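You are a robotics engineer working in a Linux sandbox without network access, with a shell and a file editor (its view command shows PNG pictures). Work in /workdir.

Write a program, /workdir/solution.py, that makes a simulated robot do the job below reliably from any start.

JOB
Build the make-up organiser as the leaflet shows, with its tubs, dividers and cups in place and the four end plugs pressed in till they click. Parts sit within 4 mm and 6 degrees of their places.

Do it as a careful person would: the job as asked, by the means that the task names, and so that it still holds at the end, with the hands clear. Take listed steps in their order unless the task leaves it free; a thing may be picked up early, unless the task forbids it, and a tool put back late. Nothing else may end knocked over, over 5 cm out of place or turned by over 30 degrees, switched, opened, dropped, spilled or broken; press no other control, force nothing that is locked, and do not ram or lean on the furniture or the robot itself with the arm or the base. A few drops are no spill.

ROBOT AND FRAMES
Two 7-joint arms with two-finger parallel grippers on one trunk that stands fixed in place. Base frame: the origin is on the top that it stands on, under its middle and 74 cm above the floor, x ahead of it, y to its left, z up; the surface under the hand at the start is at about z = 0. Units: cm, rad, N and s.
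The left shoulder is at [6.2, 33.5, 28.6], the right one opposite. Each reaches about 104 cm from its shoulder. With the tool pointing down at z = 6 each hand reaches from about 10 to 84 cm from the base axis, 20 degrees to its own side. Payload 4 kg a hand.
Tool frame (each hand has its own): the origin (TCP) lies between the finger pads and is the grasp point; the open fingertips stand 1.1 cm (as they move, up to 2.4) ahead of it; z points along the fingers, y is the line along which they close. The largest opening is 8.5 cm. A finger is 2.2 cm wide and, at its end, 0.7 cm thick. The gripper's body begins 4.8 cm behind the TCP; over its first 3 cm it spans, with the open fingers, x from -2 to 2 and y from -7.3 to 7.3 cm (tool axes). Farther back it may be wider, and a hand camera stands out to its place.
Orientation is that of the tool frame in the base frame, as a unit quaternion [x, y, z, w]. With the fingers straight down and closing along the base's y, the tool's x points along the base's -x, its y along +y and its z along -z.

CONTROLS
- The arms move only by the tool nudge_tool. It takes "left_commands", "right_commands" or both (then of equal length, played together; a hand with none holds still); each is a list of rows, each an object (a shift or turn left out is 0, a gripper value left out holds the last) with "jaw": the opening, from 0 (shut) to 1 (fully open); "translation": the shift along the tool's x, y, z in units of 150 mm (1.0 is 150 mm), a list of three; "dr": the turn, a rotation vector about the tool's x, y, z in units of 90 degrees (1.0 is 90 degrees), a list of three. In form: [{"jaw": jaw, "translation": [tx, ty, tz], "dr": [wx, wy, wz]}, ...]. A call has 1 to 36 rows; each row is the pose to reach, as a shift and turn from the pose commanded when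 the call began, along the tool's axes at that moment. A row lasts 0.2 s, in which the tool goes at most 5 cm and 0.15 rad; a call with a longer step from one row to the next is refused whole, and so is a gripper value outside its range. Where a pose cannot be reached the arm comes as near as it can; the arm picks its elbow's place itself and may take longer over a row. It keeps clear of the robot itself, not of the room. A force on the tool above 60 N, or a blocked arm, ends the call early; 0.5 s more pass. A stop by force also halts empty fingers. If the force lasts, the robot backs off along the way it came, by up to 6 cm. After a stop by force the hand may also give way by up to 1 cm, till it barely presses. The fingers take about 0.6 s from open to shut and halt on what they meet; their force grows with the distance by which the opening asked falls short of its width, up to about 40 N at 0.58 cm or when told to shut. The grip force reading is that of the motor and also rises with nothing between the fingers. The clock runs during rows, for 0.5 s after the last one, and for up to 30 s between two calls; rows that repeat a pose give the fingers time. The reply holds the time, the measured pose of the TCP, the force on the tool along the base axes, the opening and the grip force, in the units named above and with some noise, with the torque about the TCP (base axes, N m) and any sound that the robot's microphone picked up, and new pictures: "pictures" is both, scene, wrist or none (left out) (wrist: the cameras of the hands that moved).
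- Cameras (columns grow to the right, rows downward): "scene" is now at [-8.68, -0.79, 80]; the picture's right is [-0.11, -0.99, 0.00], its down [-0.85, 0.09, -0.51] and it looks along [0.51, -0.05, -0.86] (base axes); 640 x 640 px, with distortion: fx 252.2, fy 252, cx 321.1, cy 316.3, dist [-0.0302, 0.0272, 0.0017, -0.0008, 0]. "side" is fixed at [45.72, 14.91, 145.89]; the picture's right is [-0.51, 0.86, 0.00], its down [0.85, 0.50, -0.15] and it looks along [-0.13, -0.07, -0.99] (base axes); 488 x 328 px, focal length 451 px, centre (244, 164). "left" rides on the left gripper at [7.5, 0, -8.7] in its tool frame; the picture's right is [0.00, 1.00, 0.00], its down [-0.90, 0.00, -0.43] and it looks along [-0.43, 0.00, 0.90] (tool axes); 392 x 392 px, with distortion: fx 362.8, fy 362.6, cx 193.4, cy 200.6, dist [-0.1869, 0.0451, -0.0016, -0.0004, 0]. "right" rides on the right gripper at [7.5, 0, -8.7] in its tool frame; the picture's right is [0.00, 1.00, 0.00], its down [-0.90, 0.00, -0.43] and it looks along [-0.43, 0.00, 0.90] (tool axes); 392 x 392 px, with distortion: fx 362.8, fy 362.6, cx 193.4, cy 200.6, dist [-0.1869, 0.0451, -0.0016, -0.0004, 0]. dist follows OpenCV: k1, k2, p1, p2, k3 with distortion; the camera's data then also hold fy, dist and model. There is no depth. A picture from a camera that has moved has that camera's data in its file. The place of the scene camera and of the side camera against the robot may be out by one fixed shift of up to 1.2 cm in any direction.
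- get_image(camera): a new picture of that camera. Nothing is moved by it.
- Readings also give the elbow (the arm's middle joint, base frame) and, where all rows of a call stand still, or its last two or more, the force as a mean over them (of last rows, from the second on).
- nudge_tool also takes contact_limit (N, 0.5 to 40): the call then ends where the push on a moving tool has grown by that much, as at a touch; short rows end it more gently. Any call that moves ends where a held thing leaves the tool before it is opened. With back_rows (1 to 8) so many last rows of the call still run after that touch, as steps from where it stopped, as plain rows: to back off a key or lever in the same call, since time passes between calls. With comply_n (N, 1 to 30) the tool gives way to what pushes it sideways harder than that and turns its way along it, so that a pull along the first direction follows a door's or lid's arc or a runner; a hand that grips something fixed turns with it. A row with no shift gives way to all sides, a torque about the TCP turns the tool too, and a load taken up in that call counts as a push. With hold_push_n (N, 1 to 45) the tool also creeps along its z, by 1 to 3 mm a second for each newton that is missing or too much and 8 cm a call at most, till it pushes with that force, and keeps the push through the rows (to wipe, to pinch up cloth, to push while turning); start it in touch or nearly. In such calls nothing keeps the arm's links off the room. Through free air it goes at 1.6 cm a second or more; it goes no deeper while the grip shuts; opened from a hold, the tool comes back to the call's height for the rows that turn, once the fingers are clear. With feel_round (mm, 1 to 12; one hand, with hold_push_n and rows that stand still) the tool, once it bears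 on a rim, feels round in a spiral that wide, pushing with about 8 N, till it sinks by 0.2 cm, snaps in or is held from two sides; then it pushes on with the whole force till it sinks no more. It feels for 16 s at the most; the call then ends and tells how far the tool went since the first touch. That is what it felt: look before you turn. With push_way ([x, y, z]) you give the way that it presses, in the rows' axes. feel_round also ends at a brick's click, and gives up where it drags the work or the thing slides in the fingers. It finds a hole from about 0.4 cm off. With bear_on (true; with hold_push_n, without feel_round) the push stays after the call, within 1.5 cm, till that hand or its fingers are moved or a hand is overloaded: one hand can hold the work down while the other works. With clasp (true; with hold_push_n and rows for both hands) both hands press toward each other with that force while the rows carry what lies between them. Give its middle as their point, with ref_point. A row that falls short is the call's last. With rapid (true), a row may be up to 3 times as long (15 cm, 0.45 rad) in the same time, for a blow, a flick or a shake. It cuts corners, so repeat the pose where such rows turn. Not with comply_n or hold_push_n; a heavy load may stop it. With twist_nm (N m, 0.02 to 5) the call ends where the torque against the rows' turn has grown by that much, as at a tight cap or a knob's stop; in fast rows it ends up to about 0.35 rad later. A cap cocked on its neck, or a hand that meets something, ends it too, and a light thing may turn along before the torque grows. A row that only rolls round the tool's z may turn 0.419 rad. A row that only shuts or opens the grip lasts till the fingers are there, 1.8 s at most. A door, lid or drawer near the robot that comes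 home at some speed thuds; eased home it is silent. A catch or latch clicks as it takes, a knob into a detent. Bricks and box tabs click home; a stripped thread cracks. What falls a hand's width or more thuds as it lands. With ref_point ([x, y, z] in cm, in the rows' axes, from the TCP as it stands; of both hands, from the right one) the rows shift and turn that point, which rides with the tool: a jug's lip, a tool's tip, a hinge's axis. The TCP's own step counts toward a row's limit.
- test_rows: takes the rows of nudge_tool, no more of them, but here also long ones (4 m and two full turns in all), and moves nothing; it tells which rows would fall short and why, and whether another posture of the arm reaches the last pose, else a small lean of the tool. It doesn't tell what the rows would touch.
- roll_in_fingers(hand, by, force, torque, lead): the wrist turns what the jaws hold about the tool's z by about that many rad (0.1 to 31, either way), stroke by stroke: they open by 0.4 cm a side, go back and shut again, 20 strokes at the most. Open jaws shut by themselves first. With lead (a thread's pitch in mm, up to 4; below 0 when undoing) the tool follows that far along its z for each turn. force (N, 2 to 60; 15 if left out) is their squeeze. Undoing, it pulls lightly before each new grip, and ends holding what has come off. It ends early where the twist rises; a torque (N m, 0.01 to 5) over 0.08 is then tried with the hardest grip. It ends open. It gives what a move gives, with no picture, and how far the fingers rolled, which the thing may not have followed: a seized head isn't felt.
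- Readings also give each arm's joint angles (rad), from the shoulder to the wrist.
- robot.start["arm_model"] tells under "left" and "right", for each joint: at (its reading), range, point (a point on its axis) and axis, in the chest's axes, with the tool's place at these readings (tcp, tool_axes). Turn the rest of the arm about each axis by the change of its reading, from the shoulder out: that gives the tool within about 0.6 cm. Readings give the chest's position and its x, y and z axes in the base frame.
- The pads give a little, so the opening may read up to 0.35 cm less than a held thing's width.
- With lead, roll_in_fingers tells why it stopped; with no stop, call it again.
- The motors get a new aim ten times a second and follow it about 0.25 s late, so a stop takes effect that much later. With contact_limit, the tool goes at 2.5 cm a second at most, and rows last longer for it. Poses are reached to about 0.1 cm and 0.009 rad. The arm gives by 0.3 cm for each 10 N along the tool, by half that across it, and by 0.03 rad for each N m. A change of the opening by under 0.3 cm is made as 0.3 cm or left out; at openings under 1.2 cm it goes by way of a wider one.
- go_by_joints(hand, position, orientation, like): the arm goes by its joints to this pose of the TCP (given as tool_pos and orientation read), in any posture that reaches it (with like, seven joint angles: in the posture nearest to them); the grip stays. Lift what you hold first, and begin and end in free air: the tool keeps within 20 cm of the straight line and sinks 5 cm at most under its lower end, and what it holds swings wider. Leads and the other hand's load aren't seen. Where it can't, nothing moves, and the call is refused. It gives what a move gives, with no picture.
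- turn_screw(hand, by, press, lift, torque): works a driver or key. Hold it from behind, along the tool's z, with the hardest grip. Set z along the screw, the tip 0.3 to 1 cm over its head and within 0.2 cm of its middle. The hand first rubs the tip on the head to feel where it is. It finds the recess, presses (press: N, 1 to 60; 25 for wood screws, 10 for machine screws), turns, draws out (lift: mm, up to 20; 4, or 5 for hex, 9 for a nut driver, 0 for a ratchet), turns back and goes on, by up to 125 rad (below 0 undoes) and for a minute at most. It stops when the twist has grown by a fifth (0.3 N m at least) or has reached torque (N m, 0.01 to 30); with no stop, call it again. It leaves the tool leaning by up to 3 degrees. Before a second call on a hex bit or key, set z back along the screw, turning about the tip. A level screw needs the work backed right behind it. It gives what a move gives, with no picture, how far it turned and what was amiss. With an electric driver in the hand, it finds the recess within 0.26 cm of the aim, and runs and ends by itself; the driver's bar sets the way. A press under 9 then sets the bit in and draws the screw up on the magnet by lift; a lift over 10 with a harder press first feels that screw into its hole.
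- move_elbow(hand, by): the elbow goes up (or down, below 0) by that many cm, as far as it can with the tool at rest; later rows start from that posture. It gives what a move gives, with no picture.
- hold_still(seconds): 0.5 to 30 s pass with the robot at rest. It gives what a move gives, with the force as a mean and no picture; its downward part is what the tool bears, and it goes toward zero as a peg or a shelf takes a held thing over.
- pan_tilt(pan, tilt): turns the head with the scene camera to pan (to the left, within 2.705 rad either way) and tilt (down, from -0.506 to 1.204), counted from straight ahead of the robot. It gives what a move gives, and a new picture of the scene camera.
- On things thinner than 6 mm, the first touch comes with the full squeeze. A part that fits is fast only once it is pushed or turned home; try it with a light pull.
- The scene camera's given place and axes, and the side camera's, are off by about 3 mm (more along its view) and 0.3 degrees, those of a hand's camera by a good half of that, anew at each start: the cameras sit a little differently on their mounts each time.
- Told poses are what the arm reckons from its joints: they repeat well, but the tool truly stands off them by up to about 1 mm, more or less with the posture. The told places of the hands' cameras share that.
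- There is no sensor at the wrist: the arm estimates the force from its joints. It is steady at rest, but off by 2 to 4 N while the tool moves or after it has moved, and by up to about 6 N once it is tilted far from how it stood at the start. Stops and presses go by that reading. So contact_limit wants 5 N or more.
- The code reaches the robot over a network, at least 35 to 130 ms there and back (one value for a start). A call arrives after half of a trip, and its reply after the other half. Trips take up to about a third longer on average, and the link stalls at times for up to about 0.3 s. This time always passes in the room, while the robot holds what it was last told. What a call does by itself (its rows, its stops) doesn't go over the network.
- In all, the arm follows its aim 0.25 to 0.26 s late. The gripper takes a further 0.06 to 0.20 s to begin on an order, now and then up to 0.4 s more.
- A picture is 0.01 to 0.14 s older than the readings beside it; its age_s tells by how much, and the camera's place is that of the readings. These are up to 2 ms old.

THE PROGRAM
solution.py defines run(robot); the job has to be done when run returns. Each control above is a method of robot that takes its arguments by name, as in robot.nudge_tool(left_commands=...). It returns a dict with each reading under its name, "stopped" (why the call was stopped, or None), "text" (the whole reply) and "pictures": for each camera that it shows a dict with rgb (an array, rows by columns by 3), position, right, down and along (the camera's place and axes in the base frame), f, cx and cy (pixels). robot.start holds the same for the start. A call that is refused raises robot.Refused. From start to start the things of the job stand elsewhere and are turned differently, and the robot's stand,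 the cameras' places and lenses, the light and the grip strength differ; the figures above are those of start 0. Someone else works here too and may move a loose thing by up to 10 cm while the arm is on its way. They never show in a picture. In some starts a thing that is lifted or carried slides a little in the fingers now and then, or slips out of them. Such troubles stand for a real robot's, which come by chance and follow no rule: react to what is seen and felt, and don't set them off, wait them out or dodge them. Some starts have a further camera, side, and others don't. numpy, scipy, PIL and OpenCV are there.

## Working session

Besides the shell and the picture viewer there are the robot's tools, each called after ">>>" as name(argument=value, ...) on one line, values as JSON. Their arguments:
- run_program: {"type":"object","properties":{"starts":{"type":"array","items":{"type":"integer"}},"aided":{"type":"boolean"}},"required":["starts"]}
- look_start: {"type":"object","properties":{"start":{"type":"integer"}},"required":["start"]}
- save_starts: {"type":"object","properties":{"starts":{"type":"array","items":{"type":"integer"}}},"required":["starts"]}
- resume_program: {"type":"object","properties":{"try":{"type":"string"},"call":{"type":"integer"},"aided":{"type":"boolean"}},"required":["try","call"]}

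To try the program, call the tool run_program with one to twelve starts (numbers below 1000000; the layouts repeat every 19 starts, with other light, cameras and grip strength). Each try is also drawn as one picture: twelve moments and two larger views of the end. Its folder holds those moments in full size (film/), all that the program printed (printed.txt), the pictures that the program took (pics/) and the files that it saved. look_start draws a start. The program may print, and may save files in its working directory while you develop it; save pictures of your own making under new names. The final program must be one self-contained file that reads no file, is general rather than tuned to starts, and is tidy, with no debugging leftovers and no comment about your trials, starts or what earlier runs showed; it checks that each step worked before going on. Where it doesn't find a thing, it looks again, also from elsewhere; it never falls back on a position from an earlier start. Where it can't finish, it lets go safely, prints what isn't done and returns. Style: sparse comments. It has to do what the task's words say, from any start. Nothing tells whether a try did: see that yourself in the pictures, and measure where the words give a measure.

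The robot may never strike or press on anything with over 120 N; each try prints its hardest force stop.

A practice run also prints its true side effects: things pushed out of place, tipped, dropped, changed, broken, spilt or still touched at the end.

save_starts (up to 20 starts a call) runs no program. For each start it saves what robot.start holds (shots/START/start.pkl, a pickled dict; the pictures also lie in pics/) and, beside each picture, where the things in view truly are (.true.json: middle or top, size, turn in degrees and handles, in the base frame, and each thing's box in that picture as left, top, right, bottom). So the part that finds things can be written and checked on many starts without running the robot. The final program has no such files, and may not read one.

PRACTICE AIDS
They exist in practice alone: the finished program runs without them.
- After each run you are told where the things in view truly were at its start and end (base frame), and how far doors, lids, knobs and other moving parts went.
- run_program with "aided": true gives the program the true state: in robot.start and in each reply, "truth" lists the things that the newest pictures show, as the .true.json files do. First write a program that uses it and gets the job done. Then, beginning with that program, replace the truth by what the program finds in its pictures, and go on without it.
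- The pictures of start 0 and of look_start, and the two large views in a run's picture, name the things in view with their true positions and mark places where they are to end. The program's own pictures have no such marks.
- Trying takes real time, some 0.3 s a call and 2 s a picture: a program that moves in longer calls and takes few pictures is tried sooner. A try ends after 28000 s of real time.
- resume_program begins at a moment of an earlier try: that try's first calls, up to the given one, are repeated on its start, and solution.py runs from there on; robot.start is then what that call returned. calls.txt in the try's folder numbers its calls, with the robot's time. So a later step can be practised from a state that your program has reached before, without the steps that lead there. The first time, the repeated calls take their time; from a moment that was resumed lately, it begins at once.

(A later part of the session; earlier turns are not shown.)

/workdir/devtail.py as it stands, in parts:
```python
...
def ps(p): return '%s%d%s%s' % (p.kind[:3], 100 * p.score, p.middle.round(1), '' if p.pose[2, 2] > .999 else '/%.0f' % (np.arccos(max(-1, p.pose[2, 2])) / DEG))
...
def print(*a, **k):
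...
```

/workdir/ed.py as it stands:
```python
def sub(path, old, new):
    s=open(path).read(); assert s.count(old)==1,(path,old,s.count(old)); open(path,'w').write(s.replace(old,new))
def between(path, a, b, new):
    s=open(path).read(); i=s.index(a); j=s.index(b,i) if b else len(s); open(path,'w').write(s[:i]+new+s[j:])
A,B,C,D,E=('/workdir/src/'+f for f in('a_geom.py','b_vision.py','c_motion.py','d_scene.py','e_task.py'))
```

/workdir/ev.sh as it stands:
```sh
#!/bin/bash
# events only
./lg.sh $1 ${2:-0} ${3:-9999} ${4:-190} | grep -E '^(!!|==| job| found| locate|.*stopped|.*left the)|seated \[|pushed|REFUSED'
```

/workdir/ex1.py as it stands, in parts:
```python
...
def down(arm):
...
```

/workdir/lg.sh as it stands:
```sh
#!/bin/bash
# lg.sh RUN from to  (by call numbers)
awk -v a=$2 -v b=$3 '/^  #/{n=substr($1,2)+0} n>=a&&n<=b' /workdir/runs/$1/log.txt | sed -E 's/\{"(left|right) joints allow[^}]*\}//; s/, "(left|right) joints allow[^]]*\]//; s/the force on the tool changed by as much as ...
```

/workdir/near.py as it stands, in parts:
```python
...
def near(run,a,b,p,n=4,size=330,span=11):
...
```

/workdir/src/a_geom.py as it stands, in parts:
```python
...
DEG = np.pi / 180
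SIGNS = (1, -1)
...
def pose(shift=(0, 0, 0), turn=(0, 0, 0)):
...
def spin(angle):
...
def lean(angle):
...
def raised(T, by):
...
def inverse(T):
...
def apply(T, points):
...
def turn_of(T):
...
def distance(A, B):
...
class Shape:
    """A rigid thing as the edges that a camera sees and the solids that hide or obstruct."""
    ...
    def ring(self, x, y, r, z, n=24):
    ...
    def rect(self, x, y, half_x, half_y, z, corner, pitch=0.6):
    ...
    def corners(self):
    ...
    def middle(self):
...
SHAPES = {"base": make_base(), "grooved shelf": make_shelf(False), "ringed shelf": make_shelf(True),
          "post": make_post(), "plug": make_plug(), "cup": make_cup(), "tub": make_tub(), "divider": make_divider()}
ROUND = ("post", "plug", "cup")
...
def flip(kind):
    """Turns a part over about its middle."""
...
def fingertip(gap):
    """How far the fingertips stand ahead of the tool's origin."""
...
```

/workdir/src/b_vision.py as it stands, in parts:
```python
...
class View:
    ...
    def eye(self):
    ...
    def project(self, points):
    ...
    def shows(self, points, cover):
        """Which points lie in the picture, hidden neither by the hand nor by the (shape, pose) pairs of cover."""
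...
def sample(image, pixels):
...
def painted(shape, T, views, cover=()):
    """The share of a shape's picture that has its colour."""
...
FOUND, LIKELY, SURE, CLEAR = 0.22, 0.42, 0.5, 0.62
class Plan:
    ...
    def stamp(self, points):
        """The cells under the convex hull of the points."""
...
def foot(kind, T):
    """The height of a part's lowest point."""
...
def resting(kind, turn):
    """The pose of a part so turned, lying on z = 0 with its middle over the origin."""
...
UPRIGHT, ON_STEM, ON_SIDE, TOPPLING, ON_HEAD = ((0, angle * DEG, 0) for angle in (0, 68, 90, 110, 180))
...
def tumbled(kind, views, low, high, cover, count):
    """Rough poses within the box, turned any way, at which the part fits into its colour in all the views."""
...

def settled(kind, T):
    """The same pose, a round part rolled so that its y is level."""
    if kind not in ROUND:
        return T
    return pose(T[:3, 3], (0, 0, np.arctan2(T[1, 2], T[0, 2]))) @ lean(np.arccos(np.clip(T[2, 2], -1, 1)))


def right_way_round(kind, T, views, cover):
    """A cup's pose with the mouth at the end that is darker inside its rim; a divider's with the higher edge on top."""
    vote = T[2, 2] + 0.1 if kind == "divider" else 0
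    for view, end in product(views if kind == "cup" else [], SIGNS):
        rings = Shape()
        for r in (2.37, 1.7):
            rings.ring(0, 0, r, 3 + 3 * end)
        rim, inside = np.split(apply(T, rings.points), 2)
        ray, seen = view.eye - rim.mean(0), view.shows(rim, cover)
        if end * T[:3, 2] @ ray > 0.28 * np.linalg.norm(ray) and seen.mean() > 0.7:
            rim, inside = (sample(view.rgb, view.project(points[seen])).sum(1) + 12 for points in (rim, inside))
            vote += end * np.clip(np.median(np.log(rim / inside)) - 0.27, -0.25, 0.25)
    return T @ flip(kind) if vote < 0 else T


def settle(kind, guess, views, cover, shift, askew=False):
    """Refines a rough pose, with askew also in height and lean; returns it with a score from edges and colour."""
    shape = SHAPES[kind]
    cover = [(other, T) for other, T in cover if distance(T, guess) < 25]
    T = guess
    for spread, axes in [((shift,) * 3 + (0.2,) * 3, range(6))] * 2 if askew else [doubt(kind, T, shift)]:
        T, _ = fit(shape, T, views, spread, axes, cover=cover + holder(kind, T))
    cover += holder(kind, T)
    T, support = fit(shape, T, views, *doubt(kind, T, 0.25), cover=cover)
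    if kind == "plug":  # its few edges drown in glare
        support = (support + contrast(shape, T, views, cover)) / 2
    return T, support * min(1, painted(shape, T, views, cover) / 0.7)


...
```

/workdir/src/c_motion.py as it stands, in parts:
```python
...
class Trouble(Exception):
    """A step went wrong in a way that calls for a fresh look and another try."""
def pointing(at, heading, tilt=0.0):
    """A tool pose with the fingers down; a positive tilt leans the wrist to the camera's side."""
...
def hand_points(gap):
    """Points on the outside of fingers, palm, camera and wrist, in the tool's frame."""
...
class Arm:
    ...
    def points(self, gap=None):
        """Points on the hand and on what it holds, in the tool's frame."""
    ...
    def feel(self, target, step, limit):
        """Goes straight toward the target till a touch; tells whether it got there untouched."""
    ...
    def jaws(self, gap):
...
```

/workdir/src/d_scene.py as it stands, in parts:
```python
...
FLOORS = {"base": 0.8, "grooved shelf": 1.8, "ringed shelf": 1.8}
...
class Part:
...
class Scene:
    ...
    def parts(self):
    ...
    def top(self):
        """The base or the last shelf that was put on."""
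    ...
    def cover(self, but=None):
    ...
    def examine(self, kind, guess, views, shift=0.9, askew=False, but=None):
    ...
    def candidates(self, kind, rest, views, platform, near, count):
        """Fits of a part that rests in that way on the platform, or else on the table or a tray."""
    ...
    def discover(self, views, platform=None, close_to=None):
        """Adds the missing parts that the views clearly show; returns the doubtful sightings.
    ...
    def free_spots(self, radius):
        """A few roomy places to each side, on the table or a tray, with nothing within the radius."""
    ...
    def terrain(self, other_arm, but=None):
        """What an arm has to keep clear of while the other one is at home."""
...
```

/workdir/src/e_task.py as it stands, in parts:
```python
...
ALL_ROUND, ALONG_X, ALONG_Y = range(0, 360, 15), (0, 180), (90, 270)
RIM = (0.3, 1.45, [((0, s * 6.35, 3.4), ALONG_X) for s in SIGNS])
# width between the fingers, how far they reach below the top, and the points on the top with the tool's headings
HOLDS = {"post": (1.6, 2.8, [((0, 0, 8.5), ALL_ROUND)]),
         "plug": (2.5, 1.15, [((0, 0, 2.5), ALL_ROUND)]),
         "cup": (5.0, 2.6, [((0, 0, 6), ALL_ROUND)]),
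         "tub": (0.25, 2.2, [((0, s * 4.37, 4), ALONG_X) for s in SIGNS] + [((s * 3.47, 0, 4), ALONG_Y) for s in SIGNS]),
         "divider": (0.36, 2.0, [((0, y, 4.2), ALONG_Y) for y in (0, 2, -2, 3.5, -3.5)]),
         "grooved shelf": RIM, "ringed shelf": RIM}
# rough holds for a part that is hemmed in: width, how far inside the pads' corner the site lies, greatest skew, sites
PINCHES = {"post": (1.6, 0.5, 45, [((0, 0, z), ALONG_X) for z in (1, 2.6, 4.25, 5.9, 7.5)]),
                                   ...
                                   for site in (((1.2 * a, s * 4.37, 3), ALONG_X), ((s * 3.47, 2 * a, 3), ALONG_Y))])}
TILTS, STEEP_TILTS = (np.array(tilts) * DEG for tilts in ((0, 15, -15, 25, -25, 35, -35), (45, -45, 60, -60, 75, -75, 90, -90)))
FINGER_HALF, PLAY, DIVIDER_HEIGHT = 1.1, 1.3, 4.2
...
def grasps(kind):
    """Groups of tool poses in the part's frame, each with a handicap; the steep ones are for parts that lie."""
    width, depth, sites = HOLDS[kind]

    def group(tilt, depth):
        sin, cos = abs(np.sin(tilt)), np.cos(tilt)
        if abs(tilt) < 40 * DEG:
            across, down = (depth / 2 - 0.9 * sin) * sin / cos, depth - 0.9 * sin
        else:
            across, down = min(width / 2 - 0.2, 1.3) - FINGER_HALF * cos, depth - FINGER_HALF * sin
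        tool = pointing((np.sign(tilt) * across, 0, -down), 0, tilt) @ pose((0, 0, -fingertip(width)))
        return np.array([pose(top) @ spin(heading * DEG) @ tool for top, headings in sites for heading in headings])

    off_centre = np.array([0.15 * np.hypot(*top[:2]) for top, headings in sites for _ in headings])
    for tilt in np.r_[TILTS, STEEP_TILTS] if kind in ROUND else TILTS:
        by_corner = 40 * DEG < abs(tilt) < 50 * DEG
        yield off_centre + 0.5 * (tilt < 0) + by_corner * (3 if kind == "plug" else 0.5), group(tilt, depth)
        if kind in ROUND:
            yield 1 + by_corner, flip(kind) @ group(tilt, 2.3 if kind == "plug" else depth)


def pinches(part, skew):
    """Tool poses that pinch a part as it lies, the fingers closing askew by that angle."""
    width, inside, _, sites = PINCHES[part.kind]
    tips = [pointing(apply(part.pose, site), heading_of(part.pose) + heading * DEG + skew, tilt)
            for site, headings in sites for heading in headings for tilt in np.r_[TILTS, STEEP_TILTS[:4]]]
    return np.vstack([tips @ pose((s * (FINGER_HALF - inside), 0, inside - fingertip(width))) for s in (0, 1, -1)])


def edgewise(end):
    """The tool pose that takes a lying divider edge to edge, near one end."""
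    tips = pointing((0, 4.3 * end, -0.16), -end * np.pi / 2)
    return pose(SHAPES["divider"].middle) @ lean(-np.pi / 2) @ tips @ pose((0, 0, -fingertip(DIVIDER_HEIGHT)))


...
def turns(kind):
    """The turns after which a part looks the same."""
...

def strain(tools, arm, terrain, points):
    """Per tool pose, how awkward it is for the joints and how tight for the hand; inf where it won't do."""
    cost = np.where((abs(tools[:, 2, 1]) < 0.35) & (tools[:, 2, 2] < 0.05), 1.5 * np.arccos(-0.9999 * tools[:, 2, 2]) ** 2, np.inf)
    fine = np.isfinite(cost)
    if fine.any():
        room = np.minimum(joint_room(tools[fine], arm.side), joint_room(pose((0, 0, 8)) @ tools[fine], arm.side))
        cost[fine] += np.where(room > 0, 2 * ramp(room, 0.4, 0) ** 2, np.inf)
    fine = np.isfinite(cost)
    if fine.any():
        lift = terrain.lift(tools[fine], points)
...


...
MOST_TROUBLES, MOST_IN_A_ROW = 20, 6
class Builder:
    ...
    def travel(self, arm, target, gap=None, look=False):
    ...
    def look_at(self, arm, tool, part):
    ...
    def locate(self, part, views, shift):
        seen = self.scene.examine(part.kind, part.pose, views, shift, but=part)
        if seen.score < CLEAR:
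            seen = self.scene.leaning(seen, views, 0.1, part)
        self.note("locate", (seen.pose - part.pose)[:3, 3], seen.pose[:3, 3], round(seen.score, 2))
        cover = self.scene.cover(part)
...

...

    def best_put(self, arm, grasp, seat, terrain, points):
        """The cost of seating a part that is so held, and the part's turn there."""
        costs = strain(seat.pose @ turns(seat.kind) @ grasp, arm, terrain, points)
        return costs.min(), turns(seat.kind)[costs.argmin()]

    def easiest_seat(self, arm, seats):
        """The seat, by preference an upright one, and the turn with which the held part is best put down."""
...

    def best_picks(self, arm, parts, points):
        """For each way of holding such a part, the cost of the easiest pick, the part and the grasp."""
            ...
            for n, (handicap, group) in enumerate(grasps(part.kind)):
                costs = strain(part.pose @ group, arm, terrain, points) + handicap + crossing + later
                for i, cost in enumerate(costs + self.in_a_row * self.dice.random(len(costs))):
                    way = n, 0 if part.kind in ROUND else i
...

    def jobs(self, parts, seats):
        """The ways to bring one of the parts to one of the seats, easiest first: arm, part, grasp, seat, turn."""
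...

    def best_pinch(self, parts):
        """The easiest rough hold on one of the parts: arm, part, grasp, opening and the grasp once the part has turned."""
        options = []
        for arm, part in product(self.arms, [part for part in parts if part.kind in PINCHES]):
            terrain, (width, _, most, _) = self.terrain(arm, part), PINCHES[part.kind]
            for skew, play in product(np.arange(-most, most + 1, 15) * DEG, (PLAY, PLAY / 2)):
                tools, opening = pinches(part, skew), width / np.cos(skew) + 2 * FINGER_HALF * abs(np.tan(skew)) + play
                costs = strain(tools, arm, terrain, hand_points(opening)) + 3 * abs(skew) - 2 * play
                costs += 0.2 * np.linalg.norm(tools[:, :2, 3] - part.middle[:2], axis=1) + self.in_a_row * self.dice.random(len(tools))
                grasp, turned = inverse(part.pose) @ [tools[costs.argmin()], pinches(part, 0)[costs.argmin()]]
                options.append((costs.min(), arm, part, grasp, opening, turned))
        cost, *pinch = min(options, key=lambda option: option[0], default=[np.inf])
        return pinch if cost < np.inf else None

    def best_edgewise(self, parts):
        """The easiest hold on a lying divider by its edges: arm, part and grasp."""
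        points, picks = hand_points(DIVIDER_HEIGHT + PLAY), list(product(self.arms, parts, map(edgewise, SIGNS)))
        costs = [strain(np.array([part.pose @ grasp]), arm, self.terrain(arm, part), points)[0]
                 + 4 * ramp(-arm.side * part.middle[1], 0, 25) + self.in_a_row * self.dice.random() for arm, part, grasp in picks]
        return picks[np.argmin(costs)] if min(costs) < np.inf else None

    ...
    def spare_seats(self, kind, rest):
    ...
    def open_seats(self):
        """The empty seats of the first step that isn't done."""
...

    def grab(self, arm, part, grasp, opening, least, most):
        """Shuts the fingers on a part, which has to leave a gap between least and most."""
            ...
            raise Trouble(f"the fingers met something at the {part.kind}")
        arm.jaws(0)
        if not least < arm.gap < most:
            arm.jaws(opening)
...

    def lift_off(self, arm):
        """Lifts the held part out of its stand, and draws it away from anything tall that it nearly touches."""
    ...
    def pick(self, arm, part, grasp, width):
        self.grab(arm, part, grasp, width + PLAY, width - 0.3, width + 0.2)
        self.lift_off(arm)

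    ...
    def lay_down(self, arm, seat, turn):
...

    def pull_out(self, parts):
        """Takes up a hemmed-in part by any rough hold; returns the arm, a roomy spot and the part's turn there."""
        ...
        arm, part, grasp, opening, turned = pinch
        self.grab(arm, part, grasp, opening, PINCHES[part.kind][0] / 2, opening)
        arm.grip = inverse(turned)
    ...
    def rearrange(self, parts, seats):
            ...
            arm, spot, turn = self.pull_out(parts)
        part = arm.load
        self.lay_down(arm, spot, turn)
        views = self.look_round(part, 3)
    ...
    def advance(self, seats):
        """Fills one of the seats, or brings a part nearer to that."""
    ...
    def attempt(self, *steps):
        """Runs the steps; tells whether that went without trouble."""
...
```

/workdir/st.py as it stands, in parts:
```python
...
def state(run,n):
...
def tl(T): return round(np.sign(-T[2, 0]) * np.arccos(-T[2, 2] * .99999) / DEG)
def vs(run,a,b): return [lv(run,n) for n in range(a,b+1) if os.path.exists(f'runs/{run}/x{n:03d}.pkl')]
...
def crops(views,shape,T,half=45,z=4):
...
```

View /workdir/v/o.png

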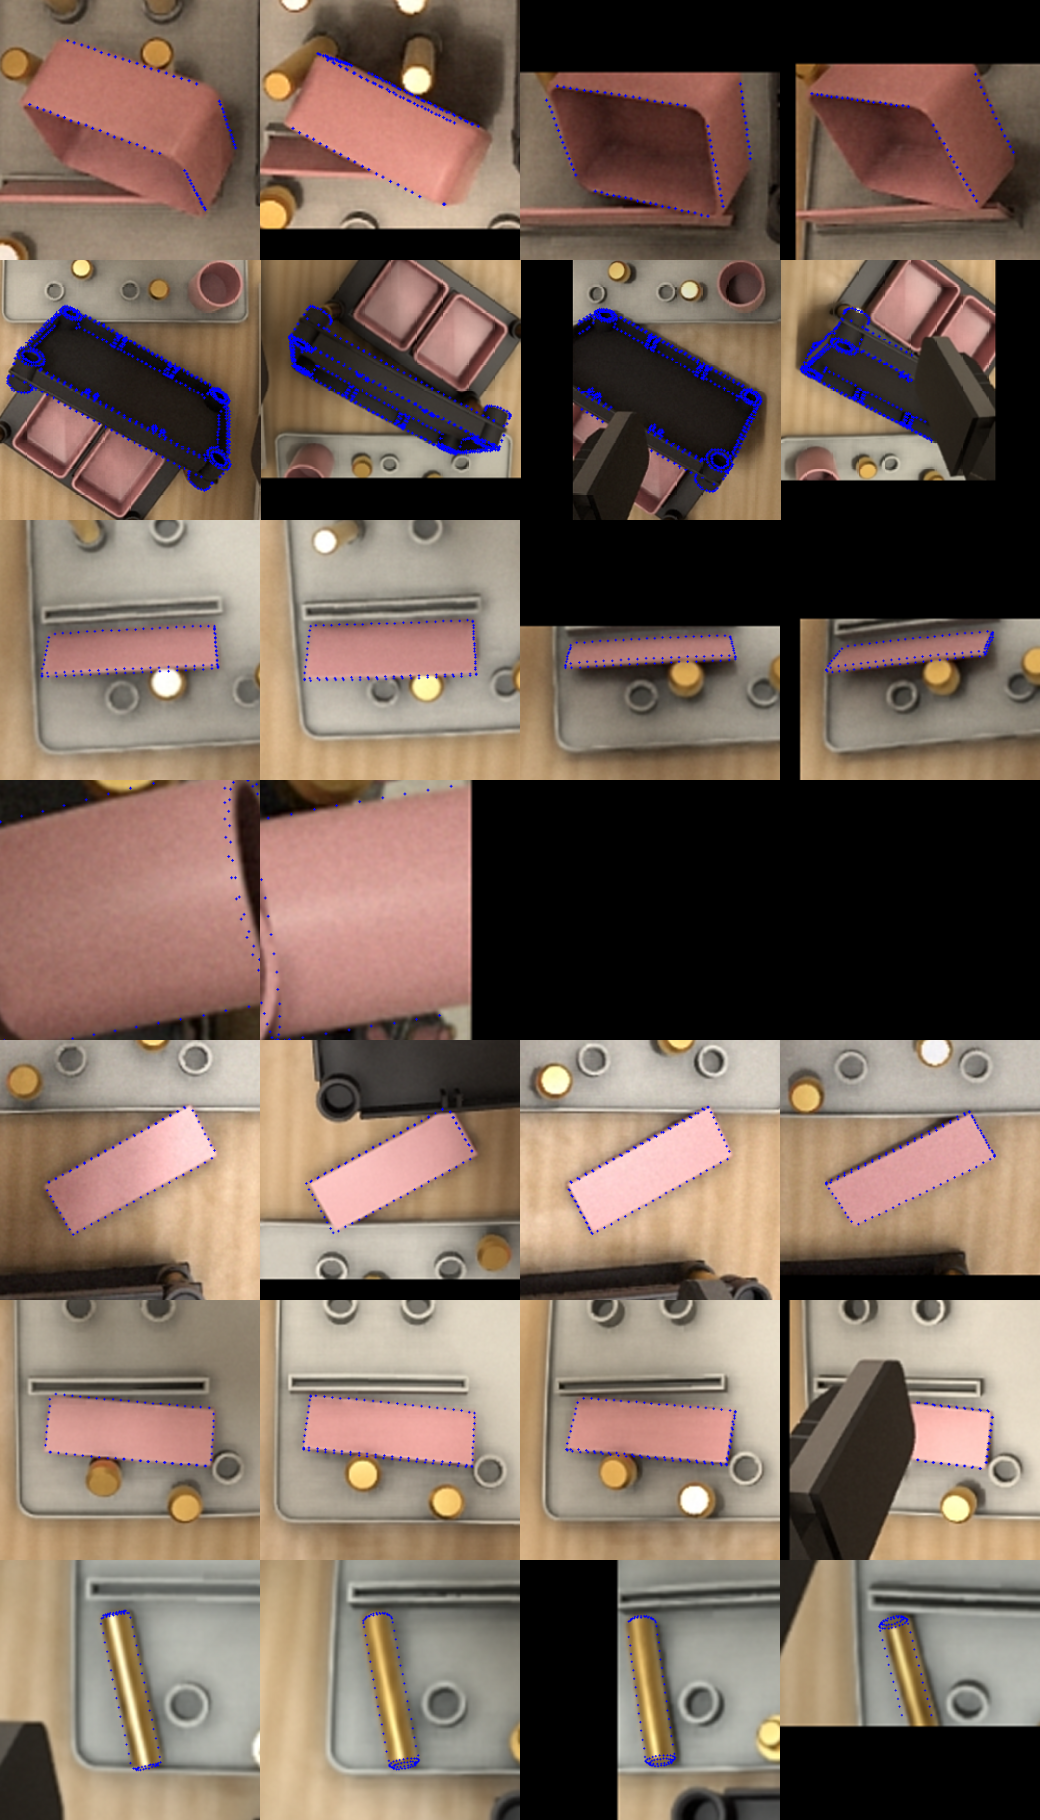

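```bash
cd /workdir && grep -n "def best_change\|def merits\|def right_way_round\|def tumbled\|def keep_elbow_in\|def angle_between" src/*.py && sed -n '/def examine/,/def recheck/p' src/d_scene.py
```

```text
src/a_geom.py:49:def angle_between(A, B):
src/b_vision.py:156:def merits(shape, T, outlines, trials, blur=0):
src/b_vision.py:175:def best_change(shape, T, outlines, spread, axes):
src/b_vision.py:355:def tumbled(kind, views, low, high, cover, count):
src/b_vision.py:415:def right_way_round(kind, T, views, cover):
src/c_motion.py:165:    def keep_elbow_in(self):
    def examine(self, kind, guess, views, shift=0.9, askew=False, but=None):
        return Part(kind, *settle(kind, guess, facing(views, SHAPES[kind], guess), self.cover(but), shift, askew))

    def leaning(self, part, views, handicap, but=None):
        """The part as it is seen to lean on something, if that fits better in spite of the handicap."""
        askew = self.examine(part.kind, part.pose, views, 0.4, True, but)
        askew.score -= handicap
        return max(part, askew, key=lambda part: part.score)

    def candidates(self, kind, rest, views, platform, near, count):
        """Fits of a part that rests in that way on the platform, or else on the table or a tray."""
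        allowed, floors = self.behind_leaflet() < 0, [TRAY_FLOOR / 2]
        if platform:
            allowed = cv2.dilate(self.plan.stamp(platform.corners), disc(2))
            floors = platform.pose[2, 3] + FLOORS[platform.kind] + np.array([ON_POSTS] if kind in FLOORS else [0, ON_RIM])
        plan = Plan(near.middle[:2] - 16, near.middle[:2] + 16) if near else self.plan
        allowed = sample(allowed, self.plan.cells(np.dstack([plan.x, plan.y])))
        for floor in floors:
            for guesses in sightings(kind, rest, views, plan, floor, allowed, self.cover(), count):
                fits = [self.examine(kind, T if platform else self.grounded(kind, T), views) for T in guesses]
                part = max(fits, key=lambda part: part.score)
                if platform and part.score > FOUND:
                    yield self.leaning(part, views, 0.03)
                elif not any(base.encloses(part.middle * (1, 1, 0)) for base in self.built[:1]):
                    yield part

    def is_new(self, part):
        return self.missing(part.kind) and not any(other.encloses(part.middle) for other in self.parts
                                                   if other.shape.paint == part.shape.paint)

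    def discover(self, views, platform=None, close_to=None):
        """Adds the missing parts that the views clearly show; returns the doubtful sightings.

        Only views taken close to a sighting settle a doubt, or tell how a plug or a fallen part rests."""
        doubtful = []
        for tipped, paint in product((True,) if close_to else (False, True), ("black", "pink", "gold")):
            kinds = [kind for kind in STOCK if SHAPES[kind].paint == paint and self.missing(kind)]
            count = 2 + sum(map(self.missing, kinds)) * (not close_to)
            found = [part for kind in kinds for rest in RESTS[kind][:None if tipped else 1] if tipped or kind != "plug"
                     for part in self.candidates(kind, rest, views, platform, close_to or platform, count)]
            if close_to:
                found += [self.examine(close_to.kind, close_to.pose, views)] * (close_to.kind in kinds)
                found = [part for part in found if np.linalg.norm(part.middle - close_to.middle) < 5]
            found = [self.leaning(part, views, 0.08) if tipped and FOUND < part.score < CLEAR and self.is_new(part)
                     and (close_to or part.kind != "plug") else part for part in found]
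            for part in sorted(found, key=lambda part: -part.score):
                enough = LIKELY if close_to else np.inf if tipped else CLEAR
                if part.score > enough and self.is_new(part):
                    part.pose = settled(part.kind, right_way_round(part.kind, part.pose, views, self.cover()))
                    (self.built if part.kind == "base" else self.loose).append(part)
                elif tipped and part.score > FOUND:
                    doubtful.append(part)
        return sorted(filter(self.is_new, doubtful), key=lambda part: -part.score)

    def recheck(self, views):
```

```bash
cd /workdir && python - <<'E'
from ed import *
between(B,'def settled(','def settle(kind','''def settled(kind, T):
    """The same pose in a standard form: a round part's y level, a divider's z upward and its x downward."""
    if kind in ROUND:
        return pose(T[:3, 3], (0, 0, np.arctan2(T[1, 2], T[0, 2]))) @ lean(np.arccos(np.clip(T[2, 2], -1, 1)))
    if kind == "divider":
        T = T @ flip(kind) if T[2, 2] < 0 else T
        return T @ spin(np.pi * (T[2, 0] > 0))
    return T


def right_way_round(kind, T, views, cover):
    """The pose, but a cup turned over unless its mouth is at the end that is darker inside its rim."""
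    vote = 0
    for view, end in product(views if kind == "cup" else [], SIGNS):
        rings = Shape()
        for r in (2.37, 1.7):
            rings.ring(0, 0, r, 3 + 3 * end)
        rim, inside = np.split(apply(T, rings.points), 2)
        ray, seen = view.eye - rim.mean(0), view.shows(rim, cover)
        if end * T[:3, 2] @ ray > 0.28 * np.linalg.norm(ray) and seen.mean() > 0.7:
            rim, inside = (sample(view.rgb, view.project(points[seen])).sum(1) + 12 for points in (rim, inside))
            vote += end * np.clip(np.median(np.log(rim / inside)) - 0.27, -0.25, 0.25)
    return T @ flip(kind) if vote < 0 else T


''')
sub(B,'''    return T, support * min(1, painted(shape, T, views, cover) / 0.7)''','''    return T, support * min(1, painted(shape, T, views, cover) / 0.7) * (foot(kind, T) > -0.4)''')
between(D,'    def leaning(','    def candidates(','''    def askew(self, kind, guess, views, shift, handicap):
        part = self.examine(kind, guess, views, shift, True)
        part.score -= handicap
        return part

    def leaning(self, part, views, handicap):
        """The part as it is seen to lean on something, if that fits better in spite of the handicap."""
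        return max(part, self.askew(part.kind, part.pose, views, 0.6, handicap), key=lambda part: part.score)

    def tumbles(self, kind, views, near):
        """Fits of a part that may have come to rest in any way, near to a sighting or else anywhere."""
        reach = 2 + np.linalg.norm(np.ptp(SHAPES[kind].corners, axis=0)) / 2
        box = (near.middle - reach, near.middle + reach) if near else np.array([(5, self.right, 0), (self.far, self.left, 26)])
        for T in tumbled(kind, views, *box, self.cover(), 3):
            for guess in [T] + [T @ flip(kind)] * (kind not in ("post", "divider")):
                yield self.askew(kind, guess, views, 0.9, 0.08)

''')
sub(D,'''                     and (close_to or part.kind != "plug") else part for part in found]
''','''                     and (close_to or part.kind != "plug") else part for part in found]
            if tipped and (close_to or not platform) and all(part.score < CLEAR for part in filter(self.is_new, found)):
                found += [part for kind in kinds if kind != "plug" and kind == (close_to.kind if close_to else kind)
                          for part in self.tumbles(kind, views, close_to)]
''')
sub(E,'''        if seen.score < CLEAR:
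            seen = self.scene.leaning(seen, views, 0.1, part)
''','')
sub(E,'''RIM = (0.3, 1.45, [((0, s * 6.35, 3.4), ALONG_X) for s in SIGNS])''','''RIM = (0.3, 1.45, [((0, s * 6.35, 3.4), ALONG_X) for s in SIGNS] + [((s * 10.85, 0, 3.4), ALONG_Y) for s in SIGNS])''')
sub(E,'''    off_centre = np.array([0.15 * np.hypot(*top[:2]) for top, headings in sites for _ in headings])
''','''    lever = np.array([np.hypot(*top[:2]) for top, headings in sites for _ in headings])
    off_centre = 0.15 * lever + 6 * (lever > 8)
''')
sub(E,'''def strain(tools, arm, terrain, points):
    """Per tool pose, how awkward it is for the joints and how tight for the hand; inf where it won't do."""
    cost = np.where((abs(tools[:, 2, 1]) < 0.35) & (tools[:, 2, 2] < 0.05), 1.5 * np.arccos(-0.9999 * tools[:, 2, 2]) ** 2, np.inf)
''','''def way_in(part):
    """The shifts by which the fingers come to a hold: from above, or along the wall of a part that is tipped."""
    tipped = part.kind not in ROUND and part.pose[2, 2] < 0.97
    return [pose(3.2 * part.pose[:3, 2])] * int(tipped) + [pose()]


def strain(tools, arm, terrain, points, roll=0.35):
    """Per tool pose, how awkward it is for the joints and how tight for the hand; inf where it won't do."""
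    cost = np.where((abs(tools[:, 2, 1]) < roll) & (tools[:, 2, 2] < 0.05), 1.5 * np.arccos(-0.9999 * tools[:, 2, 2]) ** 2, np.inf)
''')
sub(E,'''                costs = strain(part.pose @ group, arm, terrain, points) + handicap + crossing + later
''','''                roll = 0.35 if part.kind in ROUND else 0.85
                costs = np.max([strain(shift @ part.pose @ group, arm, terrain, points, roll) for shift in way_in(part)], 0)
                costs += handicap + crossing + later
''')
sub(E,'''self.terrain(arm, part), points)[0]
''','''self.terrain(arm, part), points, 0.6)[0]
''')
between(E,'    def grab(self','        arm.jaws(0)\n        if not least','''    def grab(self, arm, part, grasp, opening, least, most, shifts):
        """Comes by way of the shifts and shuts the fingers on a part, which has to leave a gap between least and most."""
        views = [self.look_at(arm, part.pose @ grasp, part)]
        self.locate(part, views, 0.9)
        over = part.corners[:, 2].max() + 1.2 - apply(shifts[0] @ part.pose @ grasp, hand_points(opening))[:, 2].min()
        views.append(self.travel(arm, raised(shifts[0] @ part.pose @ grasp, max(over, 0)), opening, True))
        self.locate(part, views, 0.4)
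        for target in np.array(shifts) @ part.pose @ grasp:
            if not arm.feel(target, 0.45, 8) and distance(arm.at, target) > 0.3:
                raise Trouble(f"the fingers met something at the {part.kind}")
''')
sub(E,'''        self.grab(arm, part, grasp, width + PLAY, width - 0.3, width + 0.2)
''','''        self.grab(arm, part, grasp, width + PLAY, width - 0.3, width + 0.2, way_in(part) if width < 1 else [pose()])
''')
sub(E,'''PINCHES[part.kind][0] / 2, opening)''','''PINCHES[part.kind][0] / 2, opening, [pose()])''')
E
cat > t7.py <<'E'
from st import *
CASES={'23':('019_start23',52,53,68),'27':('019_start27',166,167,181),'36':('019_start36',203,204,217),
'25':('019_start25',380,381,395),'22':('019_start22',166,167,180),'21':('019_start21',150,151,164),'26':('019_start26',134,135,149),
'29':('019_start29',508,509,522),'29p':('019_start29',250,251,265),'36p':('019_start36',258,259,273)}
if __name__=='__main__':
  for c in sys.argv[1:]:
    run,n,a,z=CASES[c]; b=state(run,n); sc=b.scene; V=vs(run,a,z); t=time.time()
    D=sc.discover(V); print(c,'%.0fs'%(time.time()-t),*map(ps,D[:4]))
    if not D: continue
    p=D[0]; p.pose=settled(p.kind,p.pose); sc.loose.append(p); seats=b.open_seats()
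    J=b.jobs([p],seats)
    print('   jobs',len(J),[(j[0].name,tl(p.pose@j[2]),round((p.pose@j[2])[2,1],2),j[2][:3,3].round(1)) for j in J[:2]])
    if not J:
        if p.kind=='divider': print('   edge',b.best_edgewise([p]) is not None)
        print('   spare',len(b.jobs([p],b.spare_seats(p.kind,UPRIGHT))),'pinch',b.best_pinch([p]) is not None)
E
python t7.py 23 27 36 25 21 22 26 29 29p 36p
```

```text
23 7s tub67[25.7 27.3  6.9]/108 tub60[25.8 27.4  6.9]/70 tub57[26.6 26.7  6.3]/108 tub36[25.1 27.5  5.8]/71
   jobs 0 []
   spare 0 pinch True
27 9s gro47[28.8  3.9  6.8]/60 gro43[28.9  3.9  6.9]/59 gro43[28.9  3.9  6.8]/59 gro30[29.1  4.4  7. ]/113
   jobs 4 [('left', -35, np.float64(0.02), array([-10.8,   0.9,   4.5])), ('left', -25, np.float64(0.02), array([-10.8,   1.2,   4.4]))]
36 9s div59[25.3 31.4  2. ]/48 div57[25.3 31.3  2. ]/132 div57[25.3 31.3  2. ]/132 div33[25.5 30.7  2.6]
   jobs 6 [('left', -48, np.float64(0.74), array([-0. , -3.5,  4.6])), ('left', 49, np.float64(0.74), array([-0. , -2.4,  4.8]))]
25 9s cup27[40.1 11.8 20. ]/175
   jobs 0 []
   spare 0 pinch True
21 10s
22 6s div72[28.  -8.9  0.2]/90 div70[28.  -8.9  0.8]/99 div70[28.  -8.9  0.8]/98
   jobs 0 []
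   edge False
   spare 0 pinch True
26 6s div71[31.9 33.2  1. ]/107 div65[32.1 33.1  0.7]/90 div31[32.5 34.5  2.6]
   jobs 0 []
   edge False
   spare 0 pinch False
29 3s cup63[ 40.8 -25.5   3. ]/90
   jobs 10 [('right', -21, np.float64(0.26), array([-1. , -0.3,  5. ])), ('right', -21, np.float64(0.26), array([-1. , -0.3,  5. ]))]
29p 6s pos46[18.4 20.7  1.3]/90 pos37[18.4 20.7  1.4]/89 pos36[18.5 20.7  1.5]/93 pos36[18.5 20.7  1.5]/87
   jobs 1 [('right', 0, np.float64(0.0), array([-1.8,  0. ,  6.8]))]
36p 6s pos33[67.3 33.2  4.2]
   jobs 0 []
   spare 0 pinch False
```

```bash
cd /workdir && python - <<'E'
from ed import *
between(E,'# rough holds for a part','TILTS, STEEP_TILTS','''X_AXIS, Y_AXIS, Z_AXIS = np.eye(3)
ANY_AXIS = [apply(pose(turn=about * angle * DEG), Y_AXIS) for about in (X_AXIS, Z_AXIS) for angle in range(15, 180, 15)]
# rough holds for a part that is hemmed in or tipped over:
# width, how far inside the pads' corner the site lies, greatest skew, sites with the lines along which the fingers close
PINCHES = {"post": (1.6, 0.5, 45, [((0, 0, z), Y_AXIS) for z in (1, 2.6, 4.25, 5.9, 7.5)]),
           "plug": (2.9, 0.55, 0, [((0, 0, z), Y_AXIS) for z in (0.6, 1.5, 1.9)] + [((0, 0, 1.5), axis) for axis in ANY_AXIS]),
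           "cup": (5.0, 1.0, 15, [((0, 0, z), Y_AXIS) for z in (1.5, 3, 4.5)]),
           "divider": (4.2, 0.13, 30, [((0, y, 2.1), Z_AXIS) for y in (0, 2.5, -2.5, 5, -5)]),
           "tub": (0.25, 1.0, 30, [site for s, a in product(SIGNS, (0, 1, -1))
                                   for site in (((1.2 * a, s * 4.37, 3), Y_AXIS), ((s * 3.47, 2 * a, 3), X_AXIS))]),
           "tipped tub": (3.95, 1.0, 15, [((x, y, 2), Z_AXIS) for x, y in product((0, 3, -3), (0, 2, -2, 3.9, -3.9))
                                          if abs(x) == 3 or abs(y) > 3])}
''')
between(E,'def pinches(','def edgewise(','''def pinch_kind(part):
    return "tipped tub" if part.kind == "tub" and part.pose[2, 2] < 0.8 else part.kind


def pinches(part, skew):
    """Tool poses that pinch a part from above as it lies, the fingers closing askew by that angle."""
    width, inside, _, sites = PINCHES[pinch_kind(part)]
    tips = []
    for (site, axis), sign in product(sites, SIGNS):
        at, (x, y, slope) = apply(part.pose, site), part.pose[:3, :3] @ axis * sign
        if abs(slope) < 0.5 and at[2] > part.middle[2] - 1:
            frame = pose(at, (0, 0, np.arctan2(-x, y) + skew)) @ pose(turn=X_AXIS * np.arcsin(slope) * (part.kind not in ROUND))
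            tips += [frame @ pointing((0, 0, 0), 0, tilt) for tilt in np.r_[TILTS, STEEP_TILTS[:4]]]
    ends = [pose((s * (FINGER_HALF - inside), 0, inside - fingertip(width))) for s in (0, 1, -1)]
    return np.array([tip @ end for tip, end in product(tips, ends)])


''')
between(E,'    def best_pinch(','    def best_edgewise(','''    def best_pinch(self, parts):
        """The easiest rough hold on one of the parts: arm, part, grasp, opening and the grasp once the part has turned."""
        options = []
        for arm, part in product(self.arms, [part for part in parts if part.kind in PINCHES and len(pinches(part, 0))]):
            terrain, (width, _, most, _) = self.terrain(arm, part), PINCHES[pinch_kind(part)]
            for skew, play in product(np.arange(-most, most + 1, 15) * DEG, (PLAY, PLAY / 2)):
                tools, opening = pinches(part, skew), width / np.cos(skew) + 2 * FINGER_HALF * abs(np.tan(skew)) + play
                costs = strain(tools, arm, terrain, hand_points(opening), 0.5) + 3 * abs(skew) - 2 * play
                costs += 0.2 * np.linalg.norm(tools[:, :2, 3] - part.middle[:2], axis=1) + self.in_a_row * self.dice.random(len(tools))
                grasp, turned = inverse(part.pose) @ [tools[costs.argmin()], pinches(part, 0)[costs.argmin()]]
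                options.append((costs.min(), arm, part, grasp, opening, turned))
        cost, *pinch = min(options, key=lambda option: option[0], default=[np.inf])
        return pinch if cost < np.inf else None

''')
sub(E,'PINCHES[part.kind][0] / 2, opening','PINCHES[pinch_kind(part)][0] / 2, opening')
sub(E,'''    def best_put(self, arm, grasp, seat, terrain, points):
        """The cost of seating a part that is so held, and the part's turn there."""
        costs = strain(seat.pose @ turns(seat.kind) @ grasp, arm, terrain, points)
''','''    def best_put(self, arm, grasp, seat, terrain, points):
        """The cost of seating a part that is so held, and the part's turn there."""
        costs = strain(seat.pose @ turns(seat.kind) @ grasp, arm, terrain, points, 0.35 if seat.kind in ROUND else 0.5)
''')
E
cat >> t7.py <<'E'
    if p.kind=='tub':
        for S in b.spare_seats('tub',ON_SIDE)[:16:3]+b.spare_seats('tub',(np.pi/2,0,0))[:16:3]:
            sc.loose[-1]=q=Part('tub',S.pose); print('     ',ps(q),len(b.jobs([q],seats)),len(b.jobs([q],b.spare_seats('tub',UPRIGHT)[::4])))
E
python t7.py 23 22 26
```

```text
23 7s tub67[25.7 27.3  6.9]/108 tub60[25.8 27.4  6.9]/70 tub57[26.6 26.7  6.3]/108 tub36[25.1 27.5  5.8]/71
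   jobs 0 []
   spare 0 pinch True
      tub100[57.4 33.6  3.6]/90 0 0
      tub100[57.4 33.6  3.6]/90 0 0
      tub100[57.4 33.6  3.6]/90 0 0
      tub100[15.  -8.8  3.6]/90 0 0
      tub100[15.  -8.8  3.6]/90 0 0
      tub100[15.  -8.8  3.6]/90 0 0
      tub100[57.4 32.2  4.5]/90 0 0
      tub100[57.4 32.2  4.5]/90 0 0
      tub100[57.4 32.2  4.5]/90 0 0
      tub100[15.  -9.   4.5]/90 0 0
      tub100[15.  -9.   4.5]/90 1 0
      tub100[15.  -9.   4.5]/90 0 0
22 7s div72[28.  -8.9  0.2]/90 div70[28.  -8.9  0.8]/99 div70[28.  -8.9  0.8]/98
   jobs 0 []
   edge False
   spare 0 pinch True
26 6s div71[31.9 33.2  1. ]/107 div65[32.1 33.1  0.7]/90 div31[32.5 34.5  2.6]
   jobs 0 []
   edge False
   spare 0 pinch False
```

```bash
cd /workdir && cat > t10.py <<'E'
from st import *
b=state('019_start23',52); sc=b.scene; seats=b.open_seats()
print([s[:2,3].round() for s in sc.free_spots(5.4)], [ps(p) for p in sc.parts if p.kind in FLOORS], sc.leaflet[:2,3])
im=np.dstack([sc.bare*200,sc.trays*100,np.max([sc.plan.stamp(p.corners) for p in sc.parts],0)*255]).astype(np.uint8)
cv2.imwrite('v/o.png',im.transpose(1,0,2)[::-1,::-1])
for xy in ((57,33),(15,-9),(40,14),(20,14)):
  for rest in (ON_SIDE,(np.pi/2,0,0)):
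    row=[]
    for h in range(0,360,45):
        q=Part('tub',pose((*xy,0))@spin(h*DEG)@resting('tub',rest)); sc.loose.append(q)
        row.append('%d/%d'%(sum(len(b.best_picks(a,[q],hand_points(1.55))) for a in b.arms),len(b.jobs([q],seats)))); sc.loose.pop()
    print(xy,row)
E
python t10.py
```

```text
[array([57., 34.]), array([15., -9.]), array([15.,  7.]), array([ 63., -51.]), array([57., 44.]), array([ 62., -30.])] ['bas62[34.1 -2.6  1.3]', 'rin77[ 44.4 -37.3   1.9]', 'gro63[38.8 34.2  2.1]'] [49.8  2.2]
(57, 33) ['0/0', '0/0', '0/0', '0/0', '0/0', '0/0', '0/0', '0/0']
(57, 33) ['0/0', '0/0', '0/0', '0/0', '0/0', '0/0', '0/0', '0/0']
(15, -9) ['4/8', '0/0', '0/0', '0/0', '0/0', '0/0', '0/0', '0/0']
(15, -9) ['0/0', '0/0', '8/15', '2/3', '1/1', '0/0', '0/0', '0/0']
(40, 14) ['0/0', '0/0', '0/0', '0/0', '0/0', '1/2', '3/6', '0/0']
(40, 14) ['3/6', '0/0', '0/0', '0/0', '0/0', '0/0', '0/0', '1/2']
(20, 14) ['1/2', '0/0', '0/0', '0/0', '0/0', '0/0', '0/0', '2/4']
(20, 14) ['1/2', '6/11', '2/4', '0/0', '0/0', '0/0', '0/0', '0/0']
```

View /workdir/v/o.png

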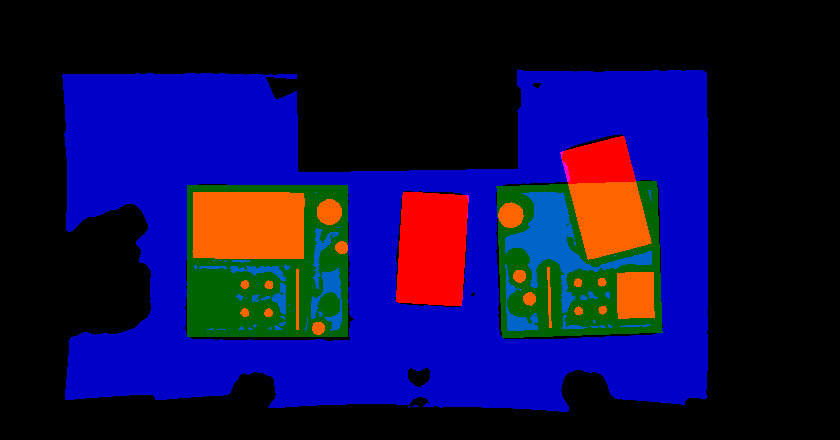

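```bash
cd /workdir && python - <<'E'
from ed import *
between(E,'    def easiest_seat(','    def best_picks(','''    def easiest_seat(self, arm, seats, useful=bool):
        """The seat, by preference a useful and an upright one, and the turn with which the held part is best put down."""
        terrain, points = self.terrain(arm), hand_points(arm.gap + PLAY)
        puts = [(*self.best_put(arm, inverse(arm.grip), seat, terrain, points), seat) for seat in seats]
        puts.sort(key=lambda put: put[0] + 3 * (put[2].pose[2, 2] < 0.9))
        _, turn, seat = next((put for put in puts if put[0] < np.inf and useful(put[2])), puts[0])
        return seat, turn

''')
between(E,'    def pull_out(','        part = arm.load\n        self.lay_down(arm, spot, turn)','''    def pull_out(self, parts, useful):
        """Takes up a hemmed-in or tipped part by any rough hold; returns the arm, a roomy spot and the part's turn there."""
        pinch = self.best_pinch(parts)
        spots = pinch and self.spare_seats(parts[0].kind, nearest_rest(pinch[1]))
        if not spots:
            raise Trouble(f"no {parts[0].kind} can be taken up")
        arm, part, grasp, opening, turned = pinch
        self.grab(arm, part, grasp, opening, PINCHES[pinch_kind(part)][0] / 2, opening, [pose()])
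        arm.grip = inverse(turned)
        self.lift_off(arm)
        return arm, *self.easiest_seat(arm, spots, useful)

    def rearrange(self, parts, seats):
        """Lays a part that can't go straight to its seat so that it can, or else where there is more room."""
        def useful(spot):
            laid = [Part(kind, settled(kind, spot.pose))]
            return self.jobs(laid, seats) or kind == "divider" and self.best_edgewise(laid)

        kind, self.in_a_row = parts[0].kind, self.in_a_row + 0.5
        if self.in_a_row > MOST_IN_A_ROW:
            raise Trouble(f"no {kind} can be brought to its place")
        rests = (UPRIGHT, ON_SIDE, TOPPLING, ON_HEAD) if kind in ROUND else (UPRIGHT,) * (kind != "divider")
        jobs = [job for rest in rests for job in self.jobs(parts, self.spare_seats(kind, rest))[:8]]
        if jobs:
            arm, part, grasp, spot, turn = next((job for job in jobs if useful(job[3])), jobs[0])
            self.pick(arm, part, grasp, HOLDS[kind][0])
        else:
            arm, spot, turn = self.pull_out(parts, useful)
''')
sub(E,'''def edgewise(end):''','''def nearest_rest(part):
    """The turn with which a part lies flat much as it lies now."""
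    if part.kind in ROUND:
        return tuple(turn_of(part.pose))
    up = part.pose[2, :3]
    return tuple(Rotation.align_vectors([Z_AXIS], [up * (abs(up) == abs(up).max())])[0].as_rotvec())


def edgewise(end):''')
E
cat > ex4.py <<'E'

def experiment(b):
    b.troubles = b.in_a_row = 0
    n = len(b.scene.built)
    def one():
        while len(b.scene.built) == n: b.advance(b.open_seats())
    while b.in_a_row < 4 and not b.attempt(b.recover, b.survey, one): pass
E
python mk.py 019_start23 52 ex4.py
```

```text
(no output)
```

>>> resume_program(try="019_start23", call=52, aided=true)

```text
start 23: the program ran to its end; ended at 419 s after 49 calls; force stops 0; side effects: none; picture: runs/020_start23/film.png
truly, at the start (base frame, cm): rack base middle [34.2, -2.4, 1.3], turned 177.0 degrees; grooved shelf middle [39.0, 34.4, 2.2], turned -90.0 degrees; ringed shelf middle [44.2, -37.3, 2.0], turned 14.0 degrees; rack post middle [21.5, 30.3, 4.8], turned -90.0 degrees; rack post middle [21.5, 35.1, 4.8], turned -90.0 degrees; rack post middle [27.1, 30.3, 4.8], turned -90.0 degrees; rack post middle [27.1, 35.1, 4.8], turned -90.0 degrees; little tub middle [24.4, 41.7, 2.5], turned -90.0 degrees; brush cup middle [41.7, 18.2, 3.5], turned -90.0 degrees; shelf divider middle [24.3, 24.5, 2.6], turned -90.0 degrees; rack post middle [21.6, -31.9, 4.8], turned -88.0 degrees; rack post middle [21.8, -36.7, 4.8], turned -88.0 degrees; rack post middle [27.2, -31.7, 4.8], turned -88.0 degrees; rack post middle [27.4, -36.5, 4.8], turned -88.0 degrees; little tub middle [24.8, -43.2, 2.5], turned -88.0 degrees; brush cup middle [40.7, -18.3, 3.5], turned -167.0 degrees
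truly, at the end (base frame, cm): rack base middle [34.3, -2.5, 1.3], turned 177.0 degrees; grooved shelf middle [39.0, 34.4, 2.2], turned -90.0 degrees; ringed shelf middle [44.2, -37.3, 2.0], turned 14.0 degrees; rack post middle [21.1, 30.4, 4.8], turned -89.0 degrees; rack post middle [21.5, 35.1, 4.8], turned -90.0 degrees; rack post middle [27.3, 30.6, 4.8], turned -88.0 degrees; rack post middle [27.1, 35.1, 4.8], turned -90.0 degrees; little tub middle [26.1, 27.6, 6.9], turned -73.0 degrees; brush cup middle [41.7, 18.2, 3.5], turned -90.0 degrees; shelf divider middle [24.3, 24.3, 2.6], turned -90.0 degrees; rack post middle [21.6, -31.9, 4.8], turned -88.0 degrees; rack post middle [21.8, -36.7, 4.8], turned -88.0 degrees; rack post middle [27.2, -31.7, 4.8], turned -88.0 degrees; rack post middle [27.4, -36.5, 4.8], turned -88.0 degrees; little tub middle [30.3, -2.4, 2.8], turned -3.0 degrees; brush cup middle [40.7, -18.3, 3.5], turned -167.0 degrees
#101 calls 101 real 165 s
```

```bash
cd /workdir && ./ev.sh 020_start23; cat > ex5.py <<'E'

def experiment(b):
    b.troubles = b.in_a_row = 0
    kind = b.open_seats()[0].kind
    def step():
        while b.open_seats() and b.open_seats()[0].kind == kind: b.advance(b.open_seats())
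    if '_re' in globals().get('MODE', '_re') or not b.attempt(step):
        while b.in_a_row < 4 and not b.attempt(b.recover, b.survey, step): pass
E
(cat ex5.py; echo "MODE='go'") > ex6.py; ls runs/020_start23/*.bin
```

```text
== recover after call 52
 found v56-70 on None: DOUBT tub59[25.9 27.4 6.9]/70 pos51[20.5 30.4 4.8] tub37[25.2 27.3 5.6]/110 tub34[25.1 27.2 5.4]/111 MISSING ['tub', 'post']
 found v74-79 on None: tub64[26.1 27.5 6.8]/70 DOUBT MISSING ['post']
 found v80-85 on None: pos54[21.1 30.3 4.8]/7 DOUBT MISSING []
== tub after call 85
 job right tub79[24.8 -43.2 2.5] tilt 25 in part 25 open 1.6 pick
 locate [-.02 .02 .01] [24.82 -43.2 .52] .84
 locate [-.01 .01 .02] [24.81 -43.19 .53] .8
 pushed [.13 -.2 .06]
 seated [-.04 .16 .1 ] .79
!! calls 101 real 165 s
runs/020_start23/state052.bin
runs/020_start23/state085.bin
```

```bash
cd /workdir && cat > t9.py <<'E'
from st import *
b=state('020_start23',85); p=[p for p in b.scene.loose if p.kind=='tub' and p.pose[2,2]<.9][0]; V=vs('020_start23',56,79); cov=b.scene.cover(p)
def stats(T,V,cov):
  for v in V:
    for z,end in((3.95,1),(0,-1)):
        s=Shape(); s.rect(0,0,3.47,4.37,z,.8); rim=apply(T,s.points); ins=apply(T,s.points*(.75,.8,1))
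        d=v.eye-rim.mean(0); sq=end*T[:3,2]@d/np.linalg.norm(d); ok=v.shows(rim,cov)
        if sq>.28 and ok.mean()>.5: print(v.n,end,round(sq,2),round(ok.mean(),2),np.median(np.log((sample(v.rgb,v.project(rim[ok])).sum(1)+12)/(sample(v.rgb,v.project(ins[ok])).sum(1)+12))).round(2))
stats(p.pose,V,cov)
q=[p for p in b.scene.loose if p.kind=='tub' and p.pose[2,2]>.9][0]; print('upright'); stats(q.pose,V,b.scene.cover(q))
V=vs('020_start23',74,79)
for F in (pose(),flip('tub')): print(ps(b.scene.examine('tub',p.pose@F,V,.5,True,p)))
im=crops(V,p.shape,p.pose,110,2)[...,::-1]; cv2.imwrite('v/o.png',im)
E
python t9.py
```

```text
59 1 0.46 0.98 0.09
60 1 0.63 0.98 0.25
74 1 0.5 0.98 -0.01
upright
65 1 0.99 1.0 0.6
66 1 0.87 0.55 0.34
67 1 0.84 0.76 0.35
70 1 0.92 1.0 0.36
tub66[26.  27.5  7. ]/69
tub65[26.  27.4  7. ]/108
```

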